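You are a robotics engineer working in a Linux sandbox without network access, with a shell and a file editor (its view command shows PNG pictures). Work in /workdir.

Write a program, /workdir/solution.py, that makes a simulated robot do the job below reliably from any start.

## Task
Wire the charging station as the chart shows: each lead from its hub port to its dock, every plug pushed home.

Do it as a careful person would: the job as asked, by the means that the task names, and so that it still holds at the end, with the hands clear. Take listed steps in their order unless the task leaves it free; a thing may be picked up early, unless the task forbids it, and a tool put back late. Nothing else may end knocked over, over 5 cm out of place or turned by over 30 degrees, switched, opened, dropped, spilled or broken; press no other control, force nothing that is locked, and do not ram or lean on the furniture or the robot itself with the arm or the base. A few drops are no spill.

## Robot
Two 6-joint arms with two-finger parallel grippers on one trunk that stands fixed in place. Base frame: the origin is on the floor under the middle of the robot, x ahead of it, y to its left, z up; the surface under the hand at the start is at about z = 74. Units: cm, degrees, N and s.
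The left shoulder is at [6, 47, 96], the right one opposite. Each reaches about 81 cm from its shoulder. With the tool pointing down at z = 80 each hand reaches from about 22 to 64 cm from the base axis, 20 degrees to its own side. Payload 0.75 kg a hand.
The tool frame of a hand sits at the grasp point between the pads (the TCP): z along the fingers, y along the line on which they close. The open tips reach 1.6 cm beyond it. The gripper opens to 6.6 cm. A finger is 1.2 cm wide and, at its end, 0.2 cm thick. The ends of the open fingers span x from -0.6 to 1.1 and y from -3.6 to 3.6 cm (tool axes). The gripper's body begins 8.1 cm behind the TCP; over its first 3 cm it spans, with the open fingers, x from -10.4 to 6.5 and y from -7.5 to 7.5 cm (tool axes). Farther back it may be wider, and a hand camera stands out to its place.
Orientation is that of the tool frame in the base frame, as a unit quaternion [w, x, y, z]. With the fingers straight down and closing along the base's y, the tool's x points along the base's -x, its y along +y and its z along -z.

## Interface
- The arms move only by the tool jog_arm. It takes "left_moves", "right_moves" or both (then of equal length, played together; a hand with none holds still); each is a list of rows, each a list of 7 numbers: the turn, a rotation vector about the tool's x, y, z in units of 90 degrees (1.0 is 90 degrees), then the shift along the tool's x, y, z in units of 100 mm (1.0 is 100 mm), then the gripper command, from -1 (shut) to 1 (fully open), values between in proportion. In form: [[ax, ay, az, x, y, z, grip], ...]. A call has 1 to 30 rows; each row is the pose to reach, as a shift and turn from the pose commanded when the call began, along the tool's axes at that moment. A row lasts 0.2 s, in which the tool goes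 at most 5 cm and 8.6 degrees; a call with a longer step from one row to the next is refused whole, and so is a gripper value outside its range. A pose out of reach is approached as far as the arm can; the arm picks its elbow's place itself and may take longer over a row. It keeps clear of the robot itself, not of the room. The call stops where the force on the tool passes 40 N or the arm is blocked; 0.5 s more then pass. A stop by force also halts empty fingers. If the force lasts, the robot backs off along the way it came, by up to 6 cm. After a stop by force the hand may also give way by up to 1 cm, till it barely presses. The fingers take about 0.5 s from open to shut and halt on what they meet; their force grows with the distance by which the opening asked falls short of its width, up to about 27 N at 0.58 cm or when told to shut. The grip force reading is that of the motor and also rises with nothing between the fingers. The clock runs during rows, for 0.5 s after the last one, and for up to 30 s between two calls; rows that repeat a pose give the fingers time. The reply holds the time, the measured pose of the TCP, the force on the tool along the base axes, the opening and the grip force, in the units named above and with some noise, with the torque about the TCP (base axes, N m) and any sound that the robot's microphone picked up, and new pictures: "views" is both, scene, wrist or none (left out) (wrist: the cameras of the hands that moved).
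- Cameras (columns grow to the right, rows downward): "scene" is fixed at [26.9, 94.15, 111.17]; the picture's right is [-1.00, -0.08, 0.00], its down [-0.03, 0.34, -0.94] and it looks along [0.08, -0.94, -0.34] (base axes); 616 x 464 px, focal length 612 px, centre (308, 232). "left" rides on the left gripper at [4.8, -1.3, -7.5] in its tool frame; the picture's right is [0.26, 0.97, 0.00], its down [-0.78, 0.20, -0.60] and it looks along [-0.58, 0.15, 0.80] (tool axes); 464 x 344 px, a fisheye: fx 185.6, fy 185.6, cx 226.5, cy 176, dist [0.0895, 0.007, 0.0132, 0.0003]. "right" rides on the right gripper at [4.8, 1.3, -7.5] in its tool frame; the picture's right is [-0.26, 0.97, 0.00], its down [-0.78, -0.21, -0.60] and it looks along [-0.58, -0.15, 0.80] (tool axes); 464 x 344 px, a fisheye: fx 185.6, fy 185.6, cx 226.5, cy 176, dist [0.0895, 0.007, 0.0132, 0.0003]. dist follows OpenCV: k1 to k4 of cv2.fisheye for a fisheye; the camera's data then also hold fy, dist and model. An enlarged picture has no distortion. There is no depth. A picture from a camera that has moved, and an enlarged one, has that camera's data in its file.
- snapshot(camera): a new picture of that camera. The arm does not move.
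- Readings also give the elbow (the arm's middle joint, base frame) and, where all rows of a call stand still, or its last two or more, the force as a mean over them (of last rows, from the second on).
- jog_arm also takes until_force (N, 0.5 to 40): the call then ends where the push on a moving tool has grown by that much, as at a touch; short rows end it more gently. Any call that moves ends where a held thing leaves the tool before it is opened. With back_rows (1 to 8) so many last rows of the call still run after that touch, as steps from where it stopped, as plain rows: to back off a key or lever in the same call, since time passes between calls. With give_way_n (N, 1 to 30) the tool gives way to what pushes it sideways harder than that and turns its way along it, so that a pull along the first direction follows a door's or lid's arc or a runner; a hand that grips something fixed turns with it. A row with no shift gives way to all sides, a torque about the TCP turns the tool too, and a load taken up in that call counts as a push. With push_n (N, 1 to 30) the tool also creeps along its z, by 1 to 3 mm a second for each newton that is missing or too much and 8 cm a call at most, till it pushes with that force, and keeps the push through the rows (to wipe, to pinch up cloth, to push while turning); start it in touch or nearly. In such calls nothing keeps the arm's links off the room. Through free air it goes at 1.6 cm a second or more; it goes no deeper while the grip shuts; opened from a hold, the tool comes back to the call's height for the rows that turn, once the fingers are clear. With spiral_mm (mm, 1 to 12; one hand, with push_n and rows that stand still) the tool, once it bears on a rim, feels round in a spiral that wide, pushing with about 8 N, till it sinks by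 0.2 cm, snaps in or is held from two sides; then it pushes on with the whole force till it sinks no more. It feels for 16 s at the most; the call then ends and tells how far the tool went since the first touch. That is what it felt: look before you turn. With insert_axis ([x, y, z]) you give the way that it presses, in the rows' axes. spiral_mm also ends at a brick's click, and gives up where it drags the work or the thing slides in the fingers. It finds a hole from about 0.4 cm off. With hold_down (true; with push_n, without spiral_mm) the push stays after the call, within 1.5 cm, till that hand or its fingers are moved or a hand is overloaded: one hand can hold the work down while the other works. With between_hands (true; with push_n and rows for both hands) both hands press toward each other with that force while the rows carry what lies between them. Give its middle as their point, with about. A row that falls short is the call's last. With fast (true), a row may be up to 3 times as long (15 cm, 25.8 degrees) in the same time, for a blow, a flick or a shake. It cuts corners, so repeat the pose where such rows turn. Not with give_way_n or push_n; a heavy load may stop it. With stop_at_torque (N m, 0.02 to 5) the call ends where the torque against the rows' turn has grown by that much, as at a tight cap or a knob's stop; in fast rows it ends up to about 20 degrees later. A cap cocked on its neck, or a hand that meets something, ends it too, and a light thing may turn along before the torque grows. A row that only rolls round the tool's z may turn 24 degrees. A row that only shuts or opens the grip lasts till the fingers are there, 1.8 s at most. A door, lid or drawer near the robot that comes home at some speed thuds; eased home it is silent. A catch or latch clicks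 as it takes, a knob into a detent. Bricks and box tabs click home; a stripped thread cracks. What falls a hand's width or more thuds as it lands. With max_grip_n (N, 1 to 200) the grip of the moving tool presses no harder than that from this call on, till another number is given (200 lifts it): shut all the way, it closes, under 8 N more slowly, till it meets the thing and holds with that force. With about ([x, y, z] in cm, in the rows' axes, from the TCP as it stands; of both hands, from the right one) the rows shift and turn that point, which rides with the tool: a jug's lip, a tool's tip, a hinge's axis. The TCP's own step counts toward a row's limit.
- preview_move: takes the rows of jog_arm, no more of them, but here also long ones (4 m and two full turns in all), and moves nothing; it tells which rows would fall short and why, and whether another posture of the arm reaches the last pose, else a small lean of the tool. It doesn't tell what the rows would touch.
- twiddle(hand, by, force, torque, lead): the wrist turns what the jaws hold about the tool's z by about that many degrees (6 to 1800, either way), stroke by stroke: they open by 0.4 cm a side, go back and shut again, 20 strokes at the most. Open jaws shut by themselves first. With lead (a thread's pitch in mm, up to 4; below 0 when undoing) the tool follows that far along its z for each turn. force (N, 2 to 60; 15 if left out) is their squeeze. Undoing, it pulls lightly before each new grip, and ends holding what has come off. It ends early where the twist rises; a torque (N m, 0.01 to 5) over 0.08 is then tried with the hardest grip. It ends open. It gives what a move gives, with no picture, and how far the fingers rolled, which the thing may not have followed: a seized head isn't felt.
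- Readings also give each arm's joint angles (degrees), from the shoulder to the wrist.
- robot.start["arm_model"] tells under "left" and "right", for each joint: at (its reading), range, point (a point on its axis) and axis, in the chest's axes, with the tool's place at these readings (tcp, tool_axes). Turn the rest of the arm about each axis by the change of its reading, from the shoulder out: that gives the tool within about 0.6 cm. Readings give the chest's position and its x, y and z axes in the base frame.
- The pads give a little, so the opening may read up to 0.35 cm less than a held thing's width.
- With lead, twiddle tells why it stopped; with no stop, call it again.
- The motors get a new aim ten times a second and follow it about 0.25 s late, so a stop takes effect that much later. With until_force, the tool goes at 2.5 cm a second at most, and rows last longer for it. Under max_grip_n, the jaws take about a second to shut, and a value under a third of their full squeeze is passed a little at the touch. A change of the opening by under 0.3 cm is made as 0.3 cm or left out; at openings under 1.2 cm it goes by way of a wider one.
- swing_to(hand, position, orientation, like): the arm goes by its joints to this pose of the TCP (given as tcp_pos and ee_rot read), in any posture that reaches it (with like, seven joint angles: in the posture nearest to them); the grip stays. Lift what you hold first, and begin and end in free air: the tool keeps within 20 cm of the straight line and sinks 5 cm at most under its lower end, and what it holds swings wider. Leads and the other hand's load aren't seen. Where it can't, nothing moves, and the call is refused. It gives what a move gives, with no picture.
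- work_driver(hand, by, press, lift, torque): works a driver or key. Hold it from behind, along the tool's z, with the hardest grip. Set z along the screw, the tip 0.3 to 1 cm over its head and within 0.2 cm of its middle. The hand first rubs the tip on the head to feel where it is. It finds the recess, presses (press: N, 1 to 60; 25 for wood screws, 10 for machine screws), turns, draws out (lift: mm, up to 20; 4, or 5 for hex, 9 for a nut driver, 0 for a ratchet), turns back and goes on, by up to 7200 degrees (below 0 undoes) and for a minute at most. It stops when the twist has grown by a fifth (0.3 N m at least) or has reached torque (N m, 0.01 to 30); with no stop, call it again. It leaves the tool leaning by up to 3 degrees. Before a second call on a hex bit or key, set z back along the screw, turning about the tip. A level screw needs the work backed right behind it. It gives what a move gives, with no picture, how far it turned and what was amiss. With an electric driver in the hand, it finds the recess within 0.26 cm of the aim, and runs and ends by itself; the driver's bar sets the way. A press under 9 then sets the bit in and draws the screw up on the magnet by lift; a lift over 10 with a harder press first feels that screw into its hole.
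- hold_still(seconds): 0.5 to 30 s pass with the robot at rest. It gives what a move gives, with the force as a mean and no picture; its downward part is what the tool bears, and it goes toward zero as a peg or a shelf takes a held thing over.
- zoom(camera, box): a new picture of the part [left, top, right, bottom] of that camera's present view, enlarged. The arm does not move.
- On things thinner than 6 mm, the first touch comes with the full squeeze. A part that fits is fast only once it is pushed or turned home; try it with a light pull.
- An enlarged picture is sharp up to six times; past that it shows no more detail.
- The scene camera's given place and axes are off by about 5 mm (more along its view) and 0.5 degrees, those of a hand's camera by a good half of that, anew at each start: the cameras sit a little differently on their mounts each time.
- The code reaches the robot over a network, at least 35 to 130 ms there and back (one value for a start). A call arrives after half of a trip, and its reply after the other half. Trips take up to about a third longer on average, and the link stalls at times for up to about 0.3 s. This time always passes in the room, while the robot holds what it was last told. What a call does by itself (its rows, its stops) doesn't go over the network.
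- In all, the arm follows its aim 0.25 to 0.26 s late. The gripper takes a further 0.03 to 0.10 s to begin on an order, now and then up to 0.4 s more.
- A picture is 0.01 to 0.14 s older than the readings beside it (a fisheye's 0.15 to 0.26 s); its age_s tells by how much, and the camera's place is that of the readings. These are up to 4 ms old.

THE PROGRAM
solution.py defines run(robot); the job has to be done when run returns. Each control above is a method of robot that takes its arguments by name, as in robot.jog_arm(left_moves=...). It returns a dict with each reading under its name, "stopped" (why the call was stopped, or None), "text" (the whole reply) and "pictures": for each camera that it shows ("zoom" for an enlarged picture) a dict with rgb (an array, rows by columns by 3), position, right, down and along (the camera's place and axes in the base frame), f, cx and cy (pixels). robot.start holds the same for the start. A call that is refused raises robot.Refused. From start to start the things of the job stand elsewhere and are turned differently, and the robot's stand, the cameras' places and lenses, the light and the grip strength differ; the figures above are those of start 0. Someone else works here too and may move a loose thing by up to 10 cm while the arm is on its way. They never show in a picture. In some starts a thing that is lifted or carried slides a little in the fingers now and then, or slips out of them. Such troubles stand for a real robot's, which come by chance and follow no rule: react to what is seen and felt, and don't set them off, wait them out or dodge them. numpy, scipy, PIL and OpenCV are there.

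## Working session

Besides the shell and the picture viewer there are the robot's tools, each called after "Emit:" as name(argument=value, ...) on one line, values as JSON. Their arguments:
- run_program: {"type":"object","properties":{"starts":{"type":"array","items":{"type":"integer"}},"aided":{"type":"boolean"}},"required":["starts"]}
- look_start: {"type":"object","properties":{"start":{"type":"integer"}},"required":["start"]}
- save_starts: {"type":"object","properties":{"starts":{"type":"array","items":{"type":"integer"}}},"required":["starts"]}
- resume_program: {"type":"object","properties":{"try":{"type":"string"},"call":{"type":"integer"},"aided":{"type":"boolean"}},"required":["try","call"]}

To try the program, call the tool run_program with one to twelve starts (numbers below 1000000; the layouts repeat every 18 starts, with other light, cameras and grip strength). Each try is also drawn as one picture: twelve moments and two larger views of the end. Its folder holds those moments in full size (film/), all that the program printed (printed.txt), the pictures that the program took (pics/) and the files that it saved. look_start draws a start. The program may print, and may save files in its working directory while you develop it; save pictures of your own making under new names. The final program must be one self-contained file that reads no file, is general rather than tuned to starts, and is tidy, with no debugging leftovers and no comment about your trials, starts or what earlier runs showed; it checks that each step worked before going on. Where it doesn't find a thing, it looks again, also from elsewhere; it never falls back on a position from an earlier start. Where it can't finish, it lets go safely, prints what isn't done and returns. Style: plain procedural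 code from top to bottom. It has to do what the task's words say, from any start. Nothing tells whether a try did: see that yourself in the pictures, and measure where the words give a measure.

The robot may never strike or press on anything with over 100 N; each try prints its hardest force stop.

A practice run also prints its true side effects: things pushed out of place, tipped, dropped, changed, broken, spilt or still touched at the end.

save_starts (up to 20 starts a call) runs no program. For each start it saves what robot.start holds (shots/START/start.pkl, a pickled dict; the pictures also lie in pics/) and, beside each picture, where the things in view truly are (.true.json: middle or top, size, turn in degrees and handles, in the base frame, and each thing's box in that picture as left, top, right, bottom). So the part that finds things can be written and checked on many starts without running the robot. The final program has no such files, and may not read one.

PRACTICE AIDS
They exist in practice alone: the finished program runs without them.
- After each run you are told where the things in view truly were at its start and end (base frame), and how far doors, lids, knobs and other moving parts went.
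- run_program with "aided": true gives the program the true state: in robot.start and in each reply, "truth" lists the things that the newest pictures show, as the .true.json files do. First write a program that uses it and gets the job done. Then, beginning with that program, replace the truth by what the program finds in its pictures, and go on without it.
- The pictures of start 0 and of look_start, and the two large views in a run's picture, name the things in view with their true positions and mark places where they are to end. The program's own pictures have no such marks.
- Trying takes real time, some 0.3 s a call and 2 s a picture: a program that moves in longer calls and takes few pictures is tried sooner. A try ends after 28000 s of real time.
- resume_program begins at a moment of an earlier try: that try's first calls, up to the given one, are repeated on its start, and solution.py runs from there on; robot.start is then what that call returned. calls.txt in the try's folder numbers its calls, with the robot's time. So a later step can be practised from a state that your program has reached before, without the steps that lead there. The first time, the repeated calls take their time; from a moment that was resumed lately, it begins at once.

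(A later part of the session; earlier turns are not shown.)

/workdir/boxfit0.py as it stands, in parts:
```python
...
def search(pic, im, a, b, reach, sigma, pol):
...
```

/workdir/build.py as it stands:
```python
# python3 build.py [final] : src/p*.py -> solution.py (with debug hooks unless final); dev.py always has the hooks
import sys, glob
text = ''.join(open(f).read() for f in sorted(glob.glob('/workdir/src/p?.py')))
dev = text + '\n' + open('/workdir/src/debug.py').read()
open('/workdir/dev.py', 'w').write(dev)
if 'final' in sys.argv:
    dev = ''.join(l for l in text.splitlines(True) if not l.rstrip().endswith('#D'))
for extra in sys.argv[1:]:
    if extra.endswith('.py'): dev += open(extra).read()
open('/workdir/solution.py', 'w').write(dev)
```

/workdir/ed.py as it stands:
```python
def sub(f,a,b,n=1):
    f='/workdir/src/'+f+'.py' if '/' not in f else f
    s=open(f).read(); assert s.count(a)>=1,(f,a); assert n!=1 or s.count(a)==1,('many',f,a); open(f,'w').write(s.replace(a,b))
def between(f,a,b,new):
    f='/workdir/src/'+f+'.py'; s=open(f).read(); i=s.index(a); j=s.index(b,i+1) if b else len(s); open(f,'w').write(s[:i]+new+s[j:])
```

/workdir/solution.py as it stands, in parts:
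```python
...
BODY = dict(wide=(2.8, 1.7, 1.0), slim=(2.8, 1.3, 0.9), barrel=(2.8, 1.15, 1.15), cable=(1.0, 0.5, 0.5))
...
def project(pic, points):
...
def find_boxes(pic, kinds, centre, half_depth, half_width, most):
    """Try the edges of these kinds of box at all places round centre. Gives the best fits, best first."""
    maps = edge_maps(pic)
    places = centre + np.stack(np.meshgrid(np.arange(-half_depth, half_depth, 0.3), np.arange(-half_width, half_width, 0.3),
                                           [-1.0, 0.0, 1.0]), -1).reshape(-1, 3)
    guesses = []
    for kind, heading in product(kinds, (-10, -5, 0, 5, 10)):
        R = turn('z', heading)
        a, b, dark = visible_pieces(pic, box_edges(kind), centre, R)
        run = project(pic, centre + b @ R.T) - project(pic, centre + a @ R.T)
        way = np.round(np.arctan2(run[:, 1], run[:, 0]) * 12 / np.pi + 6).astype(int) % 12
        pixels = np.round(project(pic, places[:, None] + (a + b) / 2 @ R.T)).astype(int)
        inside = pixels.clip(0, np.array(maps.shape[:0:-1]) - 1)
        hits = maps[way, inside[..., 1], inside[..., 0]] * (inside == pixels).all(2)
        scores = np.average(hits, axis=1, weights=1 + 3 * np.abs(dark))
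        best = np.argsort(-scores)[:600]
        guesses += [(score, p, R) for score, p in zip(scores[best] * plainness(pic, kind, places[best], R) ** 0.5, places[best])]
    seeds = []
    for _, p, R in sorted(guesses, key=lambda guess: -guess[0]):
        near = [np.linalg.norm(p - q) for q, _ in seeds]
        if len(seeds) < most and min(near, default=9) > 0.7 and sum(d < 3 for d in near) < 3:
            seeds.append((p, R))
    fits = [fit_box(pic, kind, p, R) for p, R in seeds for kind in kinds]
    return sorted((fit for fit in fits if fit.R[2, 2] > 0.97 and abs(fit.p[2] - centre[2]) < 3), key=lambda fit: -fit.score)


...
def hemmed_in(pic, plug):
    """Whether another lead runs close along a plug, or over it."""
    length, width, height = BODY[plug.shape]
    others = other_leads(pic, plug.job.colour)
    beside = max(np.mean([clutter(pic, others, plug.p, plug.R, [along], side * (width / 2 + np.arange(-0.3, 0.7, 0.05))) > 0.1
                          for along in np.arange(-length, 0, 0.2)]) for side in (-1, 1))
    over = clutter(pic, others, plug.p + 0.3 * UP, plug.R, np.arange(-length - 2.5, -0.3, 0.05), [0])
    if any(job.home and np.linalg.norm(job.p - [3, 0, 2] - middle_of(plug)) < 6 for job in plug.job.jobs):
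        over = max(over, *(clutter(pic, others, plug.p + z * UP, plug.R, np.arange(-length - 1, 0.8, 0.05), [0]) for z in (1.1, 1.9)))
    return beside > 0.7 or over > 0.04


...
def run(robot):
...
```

```bash
cd /workdir && cat > lint.py <<'EOF'
import ast, builtins, symtable, re
src = open('solution.py').read()
tree = ast.parse(src)
top = symtable.symtable(src, 'solution.py', 'exec')
glob = {s.get_name() for s in top.get_symbols() if s.is_assigned() or s.is_imported() or s.is_namespace()}
loads = [n.id for n in ast.walk(tree) if isinstance(n, ast.Name) and isinstance(n.ctx, ast.Load)]
print('unused globals', [g for g in glob if g not in loads])
def walk(t):
    for s in t.get_symbols():
        if s.is_global() and s.is_referenced() and s.get_name() not in glob and not hasattr(builtins, s.get_name()):
            print('undefined', t.get_name(), s.get_name())
    for c in t.get_children(): walk(c)
walk(top)
for f in ast.walk(tree):
    if isinstance(f, ast.FunctionDef):
        st = {n.id for n in ast.walk(f) if isinstance(n, ast.Name) and isinstance(n.ctx, ast.Store)} | {a.arg for a in f.args.args}
        ld = {n.id for n in ast.walk(f) if isinstance(n, ast.Name) and isinstance(n.ctx, ast.Load)}
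        if st - ld - {'_'}: print('unused local', f.name, st - ld - {'_'})
stores = {n.attr for n in ast.walk(tree) if isinstance(n, ast.Attribute) and isinstance(n.ctx, ast.Store)}
stores |= {k.arg for n in ast.walk(tree) if isinstance(n, ast.Call) and getattr(n.func, 'id', '') == 'SimpleNamespace' for k in n.keywords}
reads = {n.attr for n in ast.walk(tree) if isinstance(n, ast.Attribute) and isinstance(n.ctx, ast.Load)}
print('attributes never read', stores - reads)
print('comments', [l for l in src.splitlines() if re.search(r'\b(trial|start \d|run \d|earlier run|debug|TODO)\b', l, re.I)])
EOF
python3 lint.py; cp solution.py final_v11.py
```

```text
unused globals []
unused local hemmed_in {'height'}
attributes never read set()
comments []
```

```bash
cd /workdir && python3 - <<'EOF'
from ed import *
sub('p5', '''    """Whether another lead runs close along a plug, or over it."""
    length, width, height = BODY[plug.shape]''', '''    """Whether another lead runs close along a plug, or over it."""
    length, width, _ = BODY[plug.shape]''')
sub('p2', '''        run = project(pic, centre + b @ R.T) - project(pic, centre + a @ R.T)
        way = np.round(np.arctan2(run[:, 1], run[:, 0]) * 12 / np.pi + 6).astype(int) % 12''', '''        span = project(pic, centre + b @ R.T) - project(pic, centre + a @ R.T)
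        way = np.round(np.arctan2(span[:, 1], span[:, 0]) * 12 / np.pi + 6).astype(int) % 12''')
EOF
python3 build.py final && python3 lint.py && diff final_v11.py solution.py; cp solution.py final_v11.py
```

```text
unused globals ['run']
attributes never read set()
comments []
548,549c548,549
<         run = project(pic, centre + b @ R.T) - project(pic, centre + a @ R.T)
<         way = np.round(np.arctan2(run[:, 1], run[:, 0]) * 12 / np.pi + 6).astype(int) % 12
---
>         span = project(pic, centre + b @ R.T) - project(pic, centre + a @ R.T)
>         way = np.round(np.arctan2(span[:, 1], span[:, 0]) * 12 / np.pi + 6).astype(int) % 12
1182c1182
<     length, width, height = BODY[plug.shape]
---
>     length, width, _ = BODY[plug.shape]
```

Emit:
run_program(starts=[200,201,202,203,204,205,206,207,208,209,210,211])

```text
start 200: the program ran to its end; ended at 742 s after 665 calls; force stops 0; side effects: none; picture: runs/044_start200/film.png
truly, at the start (base frame, cm): green lead middle [32.6, 16.7, 74.3]; green wide plug middle [43.2, 7.7, 74.5], turned -98.0 degrees; green slim plug middle [45.1, 22.6, 74.5], turned -97.0 degrees; red lead middle [33.7, 29.2, 74.3]; red wide plug middle [47.6, 28.8, 74.5], turned -59.0 degrees; red barrel plug middle [39.9, 41.6, 74.6], turned -59.0 degrees; yellow lead middle [29.5, -30.7, 74.2]; yellow wide plug middle [39.6, -21.1, 74.5], turned -79.0 degrees; yellow barrel plug middle [42.5, -35.9, 74.6], turned -79.0 degrees; orange lead middle [26.4, -6.3, 74.2]; orange wide plug middle [38.1, 1.2, 74.5], turned -90.0 degrees; orange slim plug middle [37.9, -13.8, 74.5], turned -90.0 degrees
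truly, at the end (base frame, cm): green lead middle [41.8, 21.5, 76.0]; green wide plug middle [48.0, 11.0, 76.3], turned -90.0 degrees; green slim plug middle [47.9, 39.4, 76.4], turned -86.0 degrees; red lead middle [42.1, 2.5, 76.1]; red wide plug middle [48.0, 7.1, 76.4], turned -92.0 degrees; red barrel plug middle [48.0, -14.4, 76.4], turned -93.0 degrees; yellow lead middle [39.8, 12.4, 75.4]; yellow wide plug middle [48.0, 3.0, 76.4], turned -91.0 degrees; yellow barrel plug middle [48.1, 24.4, 76.4], turned -88.0 degrees; orange lead middle [38.1, -15.3, 75.0]; orange wide plug middle [48.0, -1.1, 76.4], turned -89.0 degrees; orange slim plug middle [47.9, -29.5, 76.4], turned -92.0 degrees
All plugs are home.

start 201: the program ran to its end; ended at 712 s after 651 calls; force stops 0; side effects: none; picture: runs/044_start201/film.png
truly, at the start (base frame, cm): green lead middle [35.6, 3.3, 74.2]; green wide plug middle [48.2, -2.5, 74.5], turned -82.0 degrees; green slim plug middle [46.0, 12.3, 74.5], turned -82.0 degrees; red lead middle [28.0, 19.3, 74.3]; red wide plug middle [38.4, 9.9, 74.6], turned -102.0 degrees; red barrel plug middle [40.7, 24.7, 74.6], turned -100.0 degrees; yellow lead middle [30.2, -40.4, 74.2]; yellow wide plug middle [36.8, -28.1, 74.5], turned -61.0 degrees; yellow barrel plug middle [44.1, -41.1, 74.6], turned -61.0 degrees; orange lead middle [30.4, -12.9, 74.2]; orange wide plug middle [43.2, -7.3, 74.5], turned -99.0 degrees; orange slim plug middle [40.7, -22.1, 74.5], turned -99.0 degrees; wiring chart middle [79.8, 3.5, 87.3], turned -95.0 degrees
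truly, at the end (base frame, cm): green lead middle [43.1, 15.2, 74.9]; green wide plug middle [53.0, 1.0, 76.3], turned -91.0 degrees; green slim plug middle [52.9, 29.4, 76.4], turned -87.0 degrees; red lead middle [44.1, -13.2, 77.0]; red wide plug middle [53.0, -3.1, 76.4], turned -89.0 degrees; red barrel plug middle [53.0, -24.5, 76.4], turned -91.0 degrees; yellow lead middle [43.4, 6.0, 76.4]; yellow wide plug middle [53.0, -7.0, 76.4], turned -91.0 degrees; yellow barrel plug middle [53.1, 14.5, 76.3], turned -89.0 degrees; orange lead middle [43.1, -25.2, 74.9]; orange wide plug middle [53.0, -11.1, 76.3], turned -89.0 degrees; orange slim plug middle [52.9, -39.4, 76.4], turned -93.0 degrees
All plugs are home.

start 202: the program ran to its end; ended at 701 s after 650 calls; force stops 0; side effects: none; picture: runs/044_start202/film.png
truly, at the start (base frame, cm): green lead middle [30.3, 14.3, 74.2]; green wide plug middle [44.2, 15.1, 74.5], turned -54.0 degrees; green slim plug middle [35.4, 27.2, 74.5], turned -54.0 degrees; red lead middle [31.9, 47.2, 74.2]; red wide plug middle [40.6, 36.4, 74.5], turned -108.0 degrees; red barrel plug middle [45.3, 50.6, 74.6], turned -108.0 degrees; yellow lead middle [30.8, -34.0, 74.2]; yellow wide plug middle [37.0, -21.6, 74.5], turned -59.0 degrees; yellow barrel plug middle [44.7, -34.4, 74.6], turned -59.0 degrees; orange lead middle [27.2, -5.6, 74.2]; orange wide plug middle [37.9, 3.2, 74.5], turned -83.0 degrees; orange slim plug middle [39.6, -11.7, 74.5], turned -83.0 degrees; wiring chart middle [73.8, 7.9, 87.3], turned -86.0 degrees
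truly, at the end (base frame, cm): green lead middle [38.1, 25.2, 75.0]; green wide plug middle [48.0, 11.0, 76.4], turned -91.0 degrees; green slim plug middle [47.9, 39.4, 76.4], turned -87.0 degrees; red lead middle [38.8, -6.4, 76.3]; red wide plug middle [48.0, 7.0, 76.4], turned -89.0 degrees; red barrel plug middle [48.1, -14.5, 76.5], turned -89.0 degrees; yellow lead middle [39.0, 13.5, 77.0]; yellow wide plug middle [48.0, 3.1, 76.4], turned -91.0 degrees; yellow barrel plug middle [48.1, 24.5, 76.4], turned -90.0 degrees; orange lead middle [38.2, -15.4, 75.0]; orange wide plug middle [48.0, -1.0, 76.4], turned -89.0 degrees; orange slim plug middle [47.9, -29.4, 76.4], turned -92.0 degrees
All plugs are home.

start 203: the program ran to its end; ended at 710 s after 644 calls; force stops 0; side effects: none; picture: runs/044_start203/film.png
truly, at the start (base frame, cm): green lead middle [25.4, 22.3, 74.3]; green wide plug middle [36.1, 13.6, 74.5], turned -94.0 degrees; green slim plug middle [37.8, 28.7, 74.5], turned -97.0 degrees; red lead middle [33.5, 49.8, 74.2]; red wide plug middle [43.1, 39.7, 74.5], turned -104.0 degrees; red barrel plug middle [46.7, 54.3, 74.6], turned -104.0 degrees; yellow lead middle [26.0, -26.8, 74.2]; yellow wide plug middle [33.1, -14.9, 74.5], turned -63.0 degrees; yellow barrel plug middle [39.8, -28.3, 74.6], turned -63.0 degrees; orange lead middle [32.7, 9.9, 74.2]; orange wide plug middle [46.7, 9.9, 74.5], turned -122.0 degrees; orange slim plug middle [38.5, -2.6, 74.5], turned -123.0 degrees
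truly, at the end (base frame, cm): green lead middle [38.1, 29.8, 75.0]; green wide plug middle [48.0, 16.0, 76.4], turned -91.0 degrees; green slim plug middle [47.9, 44.4, 76.4], turned -86.0 degrees; red lead middle [37.9, 0.2, 76.7]; red wide plug middle [48.0, 12.0, 76.4], turned -90.0 degrees; red barrel plug middle [48.1, -9.5, 76.3], turned -90.0 degrees; yellow lead middle [38.8, 18.7, 77.1]; yellow wide plug middle [48.0, 8.1, 76.3], turned -91.0 degrees; yellow barrel plug middle [47.9, 29.5, 76.4], turned -89.0 degrees; orange lead middle [38.2, -10.1, 75.1]; orange wide plug middle [47.9, 4.0, 76.5], turned -89.0 degrees; orange slim plug middle [47.9, -24.5, 76.4], turned -90.0 degrees
All plugs are home.

start 204: the program ran to its end; ended at 664 s after 603 calls; force stops 0; side effects: none; picture: runs/044_start204/film.png
truly, at the start (base frame, cm): green lead middle [32.9, 4.4, 74.2]; green wide plug middle [44.3, -3.5, 74.5], turned -92.0 degrees; green slim plug middle [44.7, 11.5, 74.5], turned -92.0 degrees; red lead middle [39.3, 48.8, 74.2]; red wide plug middle [46.3, 36.8, 74.5], turned -117.0 degrees; red barrel plug middle [53.1, 50.1, 74.6], turned -117.0 degrees; yellow lead middle [27.3, -32.8, 74.2]; yellow wide plug middle [36.7, -22.5, 74.5], turned -75.0 degrees; yellow barrel plug middle [40.5, -37.0, 74.6], turned -75.0 degrees; orange lead middle [27.1, -6.7, 74.3]; orange wide plug middle [34.8, 4.9, 74.5], turned -65.0 degrees; orange slim plug middle [40.7, -8.9, 74.5], turned -66.0 degrees
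truly, at the end (base frame, cm): green lead middle [38.1, 25.0, 75.0]; green wide plug middle [48.0, 11.0, 76.3], turned -91.0 degrees; green slim plug middle [47.9, 39.4, 76.4], turned -87.0 degrees; red lead middle [38.3, -5.9, 76.5]; red wide plug middle [48.0, 6.9, 76.4], turned -88.0 degrees; red barrel plug middle [48.0, -14.5, 76.5], turned -90.0 degrees; yellow lead middle [38.8, 13.0, 76.9]; yellow wide plug middle [48.0, 3.0, 76.4], turned -91.0 degrees; yellow barrel plug middle [48.1, 24.5, 76.4], turned -90.0 degrees; orange lead middle [38.1, -15.1, 75.0]; orange wide plug middle [48.0, -1.0, 76.4], turned -89.0 degrees; orange slim plug middle [47.8, -29.3, 76.4], turned -94.0 degrees
All plugs are home.

start 205: the program ran to its end; ended at 692 s after 646 calls; force stops 0; side effects: none; picture: runs/044_start205/film.png
truly, at the start (base frame, cm): green lead middle [31.8, 8.0, 74.2]; green wide plug middle [42.1, -1.4, 74.5], turned -99.0 degrees; green slim plug middle [44.4, 13.5, 74.5], turned -99.0 degrees; red lead middle [26.1, 32.6, 74.2]; red wide plug middle [34.9, 21.8, 74.5], turned -108.0 degrees; red barrel plug middle [39.6, 36.1, 74.6], turned -108.0 degrees; yellow lead middle [32.4, -40.2, 74.2]; yellow wide plug middle [41.1, -29.3, 74.5], turned -71.0 degrees; yellow barrel plug middle [45.9, -43.5, 74.6], turned -71.0 degrees; orange lead middle [33.0, -9.2, 74.2]; orange wide plug middle [46.8, -8.0, 74.5], turned -118.0 degrees; orange slim plug middle [39.7, -21.2, 74.5], turned -118.0 degrees
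truly, at the end (base frame, cm): green lead middle [38.1, 15.2, 75.0]; green wide plug middle [48.0, 1.0, 76.3], turned -90.0 degrees; green slim plug middle [47.9, 29.4, 76.4], turned -86.0 degrees; red lead middle [37.9, -15.0, 76.8]; red wide plug middle [48.0, -3.0, 76.4], turned -88.0 degrees; red barrel plug middle [48.0, -24.5, 76.4], turned -89.0 degrees; yellow lead middle [39.4, 3.5, 76.5]; yellow wide plug middle [48.0, -7.0, 76.4], turned -91.0 degrees; yellow barrel plug middle [48.0, 14.4, 76.4], turned -87.0 degrees; orange lead middle [38.2, -25.5, 75.0]; orange wide plug middle [48.0, -11.0, 76.4], turned -89.0 degrees; orange slim plug middle [47.9, -39.4, 76.4], turned -91.0 degrees
All plugs are home.

start 206: the program ran to its end; ended at 613 s after 607 calls; force stops 0; side effects: none; picture: runs/044_start206/film.png
truly, at the start (base frame, cm): green lead middle [30.9, 19.7, 74.2]; green wide plug middle [40.9, 10.0, 74.5], turned -101.0 degrees; green slim plug middle [43.7, 24.8, 74.5], turned -101.0 degrees; red lead middle [33.1, 44.2, 74.2]; red wide plug middle [39.4, 31.8, 74.5], turned -120.0 degrees; red barrel plug middle [47.0, 44.7, 74.6], turned -120.0 degrees; yellow lead middle [31.0, -22.3, 74.2]; yellow wide plug middle [44.9, -20.8, 74.5], turned -117.0 degrees; yellow barrel plug middle [38.0, -34.1, 74.6], turned -117.0 degrees; orange lead middle [29.1, -7.3, 74.2]; orange wide plug middle [38.6, 2.7, 74.5], turned -75.0 degrees; orange slim plug middle [42.3, -11.8, 74.5], turned -77.0 degrees; wiring chart middle [72.3, 8.9, 87.3], turned -84.0 degrees
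truly, at the end (base frame, cm): green lead middle [38.1, 25.3, 75.0]; green wide plug middle [48.0, 11.0, 76.4], turned -91.0 degrees; green slim plug middle [47.9, 39.5, 76.4], turned -88.0 degrees; red lead middle [39.5, -3.2, 75.8]; red wide plug middle [48.0, 7.0, 76.4], turned -89.0 degrees; red barrel plug middle [48.0, -14.4, 76.4], turned -93.0 degrees; yellow lead middle [38.1, 14.8, 77.1]; yellow wide plug middle [48.0, 3.0, 76.4], turned -91.0 degrees; yellow barrel plug middle [48.0, 24.5, 76.5], turned -90.0 degrees; orange lead middle [38.1, -15.2, 75.0]; orange wide plug middle [48.0, -1.0, 76.4], turned -89.0 degrees; orange slim plug middle [47.9, -29.4, 76.4], turned -93.0 degrees
All plugs are home.

start 207: the program ran to its end; ended at 700 s after 689 calls; force stops 0; side effects: none; picture: runs/044_start207/film.png
truly, at the start (base frame, cm): green lead middle [25.7, 20.9, 74.2]; green wide plug middle [33.2, 9.1, 74.5], turned -115.0 degrees; green slim plug middle [39.4, 22.7, 74.5], turned -115.0 degrees; red lead middle [31.8, 38.6, 74.2]; red wide plug middle [40.7, 27.9, 74.5], turned -108.0 degrees; red barrel plug middle [45.2, 42.2, 74.6], turned -108.0 degrees; yellow lead middle [31.7, -31.5, 74.2]; yellow wide plug middle [37.2, -18.8, 74.5], turned -56.0 degrees; yellow barrel plug middle [45.6, -31.2, 74.6], turned -56.0 degrees; orange lead middle [30.1, -11.9, 74.2]; orange wide plug middle [37.4, 0.0, 74.5], turned -64.0 degrees; orange slim plug middle [43.8, -13.6, 74.5], turned -64.0 degrees; wiring chart middle [72.1, -3.1, 87.3], turned -90.0 degrees
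truly, at the end (base frame, cm): green lead middle [38.1, 25.1, 75.0]; green wide plug middle [48.0, 11.0, 76.4], turned -89.0 degrees; green slim plug middle [47.9, 39.4, 76.4], turned -87.0 degrees; red lead middle [39.8, -3.0, 75.8]; red wide plug middle [48.0, 6.9, 76.4], turned -87.0 degrees; red barrel plug middle [48.1, -14.5, 76.4], turned -91.0 degrees; yellow lead middle [38.0, 14.8, 77.0]; yellow wide plug middle [48.0, 3.0, 76.4], turned -91.0 degrees; yellow barrel plug middle [48.1, 24.5, 76.4], turned -91.0 degrees; orange lead middle [38.2, -15.4, 75.0]; orange wide plug middle [48.0, -1.1, 76.3], turned -89.0 degrees; orange slim plug middle [47.9, -29.5, 76.4], turned -91.0 degrees
All plugs are home.

start 208: the program ran to its end; ended at 602 s after 561 calls; force stops 0; side effects: none; picture: runs/044_start208/film.png
truly, at the start (base frame, cm): green lead middle [30.8, 14.5, 74.2]; green wide plug middle [42.8, 7.4, 74.5], turned -88.0 degrees; green slim plug middle [42.1, 22.4, 74.5], turned -88.0 degrees; red lead middle [25.6, 36.0, 74.1]; red wide plug middle [38.3, 30.4, 74.5], turned -81.0 degrees; red barrel plug middle [36.1, 45.2, 74.6], turned -81.0 degrees; yellow lead middle [30.1, -24.1, 74.2]; yellow wide plug middle [43.8, -21.8, 74.5], turned -113.0 degrees; yellow barrel plug middle [38.0, -35.6, 74.6], turned -113.0 degrees; orange lead middle [36.7, -9.0, 74.2]; orange wide plug middle [44.4, 2.6, 74.5], turned -66.0 degrees; orange slim plug middle [50.4, -11.2, 74.5], turned -66.0 degrees
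truly, at the end (base frame, cm): green lead middle [43.1, 25.4, 75.0]; green wide plug middle [52.9, 11.1, 76.4], turned -91.0 degrees; green slim plug middle [52.9, 39.5, 76.4], turned -89.0 degrees; red lead middle [43.3, -6.0, 76.4]; red wide plug middle [53.0, 7.0, 76.4], turned -89.0 degrees; red barrel plug middle [52.9, -14.5, 76.5], turned -89.0 degrees; yellow lead middle [43.9, 13.4, 77.0]; yellow wide plug middle [53.0, 3.1, 76.3], turned -91.0 degrees; yellow barrel plug middle [53.1, 24.5, 76.4], turned -89.0 degrees; orange lead middle [43.2, -15.4, 74.9]; orange wide plug middle [53.0, -1.0, 76.3], turned -89.0 degrees; orange slim plug middle [52.9, -29.5, 76.4], turned -91.0 degrees
All plugs are home.

start 209: the program ran to its end; ended at 694 s after 645 calls; force stops 0; side effects: none; picture: runs/044_start209/film.png
truly, at the start (base frame, cm): green lead middle [26.8, 8.9, 74.2]; green wide plug middle [40.5, 6.7, 74.5], turned -66.0 degrees; green slim plug middle [34.5, 20.5, 74.5], turned -67.0 degrees; red lead middle [25.8, 36.8, 74.2]; red wide plug middle [36.3, 27.7, 74.5], turned -98.0 degrees; red barrel plug middle [38.5, 42.5, 74.6], turned -98.0 degrees; yellow lead middle [33.1, -16.2, 74.2]; yellow wide plug middle [44.9, -8.8, 74.5], turned -91.0 degrees; yellow barrel plug middle [44.8, -23.8, 74.6], turned -91.0 degrees; orange lead middle [26.6, 2.6, 74.3]; orange wide plug middle [37.5, 11.6, 74.5], turned -80.0 degrees; orange slim plug middle [38.9, -3.3, 74.5], turned -85.0 degrees; wiring chart middle [70.5, -5.0, 87.3], turned -98.0 degrees
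truly, at the end (base frame, cm): green lead middle [38.1, 25.1, 75.0]; green wide plug middle [48.0, 11.0, 76.4], turned -91.0 degrees; green slim plug middle [47.9, 39.4, 76.4], turned -88.0 degrees; red lead middle [38.0, -4.9, 76.8]; red wide plug middle [48.0, 6.9, 76.4], turned -89.0 degrees; red barrel plug middle [48.1, -14.5, 76.4], turned -89.0 degrees; yellow lead middle [39.1, 13.3, 76.9]; yellow wide plug middle [48.0, 3.1, 76.4], turned -92.0 degrees; yellow barrel plug middle [48.1, 24.5, 76.4], turned -90.0 degrees; orange lead middle [38.2, -15.1, 74.8]; orange wide plug middle [48.0, -1.0, 76.3], turned -90.0 degrees; orange slim plug middle [47.9, -29.4, 76.4], turned -92.0 degrees; wiring chart middle [70.5, -5.0, 87.3], turned -98.0 degrees
All plugs are home.

start 210: the program ran to its end; ended at 654 s after 626 calls; force stops 0; side effects: none; picture: runs/044_start210/film.png
truly, at the start (base frame, cm): green lead middle [37.8, 15.5, 74.2]; green wide plug middle [48.6, 6.6, 74.5], turned -97.0 degrees; green slim plug middle [50.2, 21.5, 74.5], turned -96.0 degrees; red lead middle [32.6, 27.0, 74.4]; red wide plug middle [45.9, 27.1, 74.5], turned -57.0 degrees; red barrel plug middle [39.6, 38.9, 74.6], turned -59.0 degrees; yellow lead middle [31.5, -34.7, 74.2]; yellow wide plug middle [36.7, -21.8, 74.5], turned -55.0 degrees; yellow barrel plug middle [45.4, -34.1, 74.6], turned -55.0 degrees; orange lead middle [30.3, -3.8, 74.2]; orange wide plug middle [42.7, 2.5, 74.5], turned -96.0 degrees; orange slim plug middle [41.0, -12.4, 74.5], turned -96.0 degrees
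truly, at the end (base frame, cm): green lead middle [43.2, 25.3, 75.0]; green wide plug middle [53.0, 11.1, 76.4], turned -91.0 degrees; green slim plug middle [52.9, 39.6, 76.4], turned -90.0 degrees; red lead middle [43.8, -5.8, 76.3]; red wide plug middle [53.0, 7.0, 76.4], turned -89.0 degrees; red barrel plug middle [53.1, -14.5, 76.4], turned -90.0 degrees; yellow lead middle [43.0, 14.7, 77.0]; yellow wide plug middle [53.0, 3.1, 76.4], turned -91.0 degrees; yellow barrel plug middle [53.1, 24.5, 76.4], turned -91.0 degrees; orange lead middle [43.1, -15.3, 74.9]; orange wide plug middle [53.0, -1.0, 76.3], turned -88.0 degrees; orange slim plug middle [52.9, -29.4, 76.4], turned -93.0 degrees
All plugs are home.

start 211: the program ran to its end; ended at 717 s after 665 calls; force stops 0; side effects: none; picture: runs/044_start211/film.png
truly, at the start (base frame, cm): green lead middle [24.8, 18.1, 74.3]; green wide plug middle [37.4, 12.2, 74.5], turned -82.0 degrees; green slim plug middle [35.3, 27.0, 74.5], turned -82.0 degrees; red lead middle [25.0, 34.9, 74.2]; red wide plug middle [38.9, 36.0, 74.5], turned -53.0 degrees; red barrel plug middle [29.8, 47.9, 74.6], turned -53.0 degrees; yellow lead middle [35.0, -35.0, 74.2]; yellow wide plug middle [40.5, -22.2, 74.5], turned -56.0 degrees; yellow barrel plug middle [48.9, -34.7, 74.6], turned -56.0 degrees; orange lead middle [27.2, 8.7, 74.2]; orange wide plug middle [38.5, 16.7, 74.5], turned -87.0 degrees; orange slim plug middle [39.2, 1.7, 74.5], turned -87.0 degrees; wiring chart middle [67.1, 14.7, 87.3], turned -82.0 degrees
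truly, at the end (base frame, cm): green lead middle [33.1, 30.2, 75.1]; green wide plug middle [43.0, 16.1, 76.4], turned -91.0 degrees; green slim plug middle [42.9, 44.4, 76.4], turned -87.0 degrees; red lead middle [34.5, 0.9, 75.6]; red wide plug middle [43.0, 12.0, 76.4], turned -89.0 degrees; red barrel plug middle [43.1, -9.4, 76.4], turned -92.0 degrees; yellow lead middle [32.8, 18.7, 77.1]; yellow wide plug middle [43.0, 8.0, 76.4], turned -90.0 degrees; yellow barrel plug middle [43.0, 29.5, 76.4], turned -90.0 degrees; orange lead middle [33.3, -10.1, 74.9]; orange wide plug middle [43.0, 4.0, 76.4], turned -90.0 degrees; orange slim plug middle [42.9, -24.4, 76.4], turned -91.0 degrees
All plugs are home.
```

```bash
cd /workdir && cmp solution.py final_v11.py && echo same; for s in $(seq 200 211); do echo -n "$s: "; cat runs/044_start$s/printed.txt | tr '\n' '|'; echo; done; ls runs/044_start200; tail -3 runs/044_start200/calls.txt | cut -c1-250
```

```text
same
200: All plugs are home.|
201: All plugs are home.|
202: All plugs are home.|
203: All plugs are home.|
204: All plugs are home.|
205: All plugs are home.|
206: All plugs are home.|
207: All plugs are home.|
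208: All plugs are home.|
209: All plugs are home.|
210: All plugs are home.|
211: All plugs are home.|
calls.txt
film
film.png
pics
printed.txt
solution.py
663 738.8 s preview_move
664 741.0 s jog_arm
665 741.9 s swing_to
```

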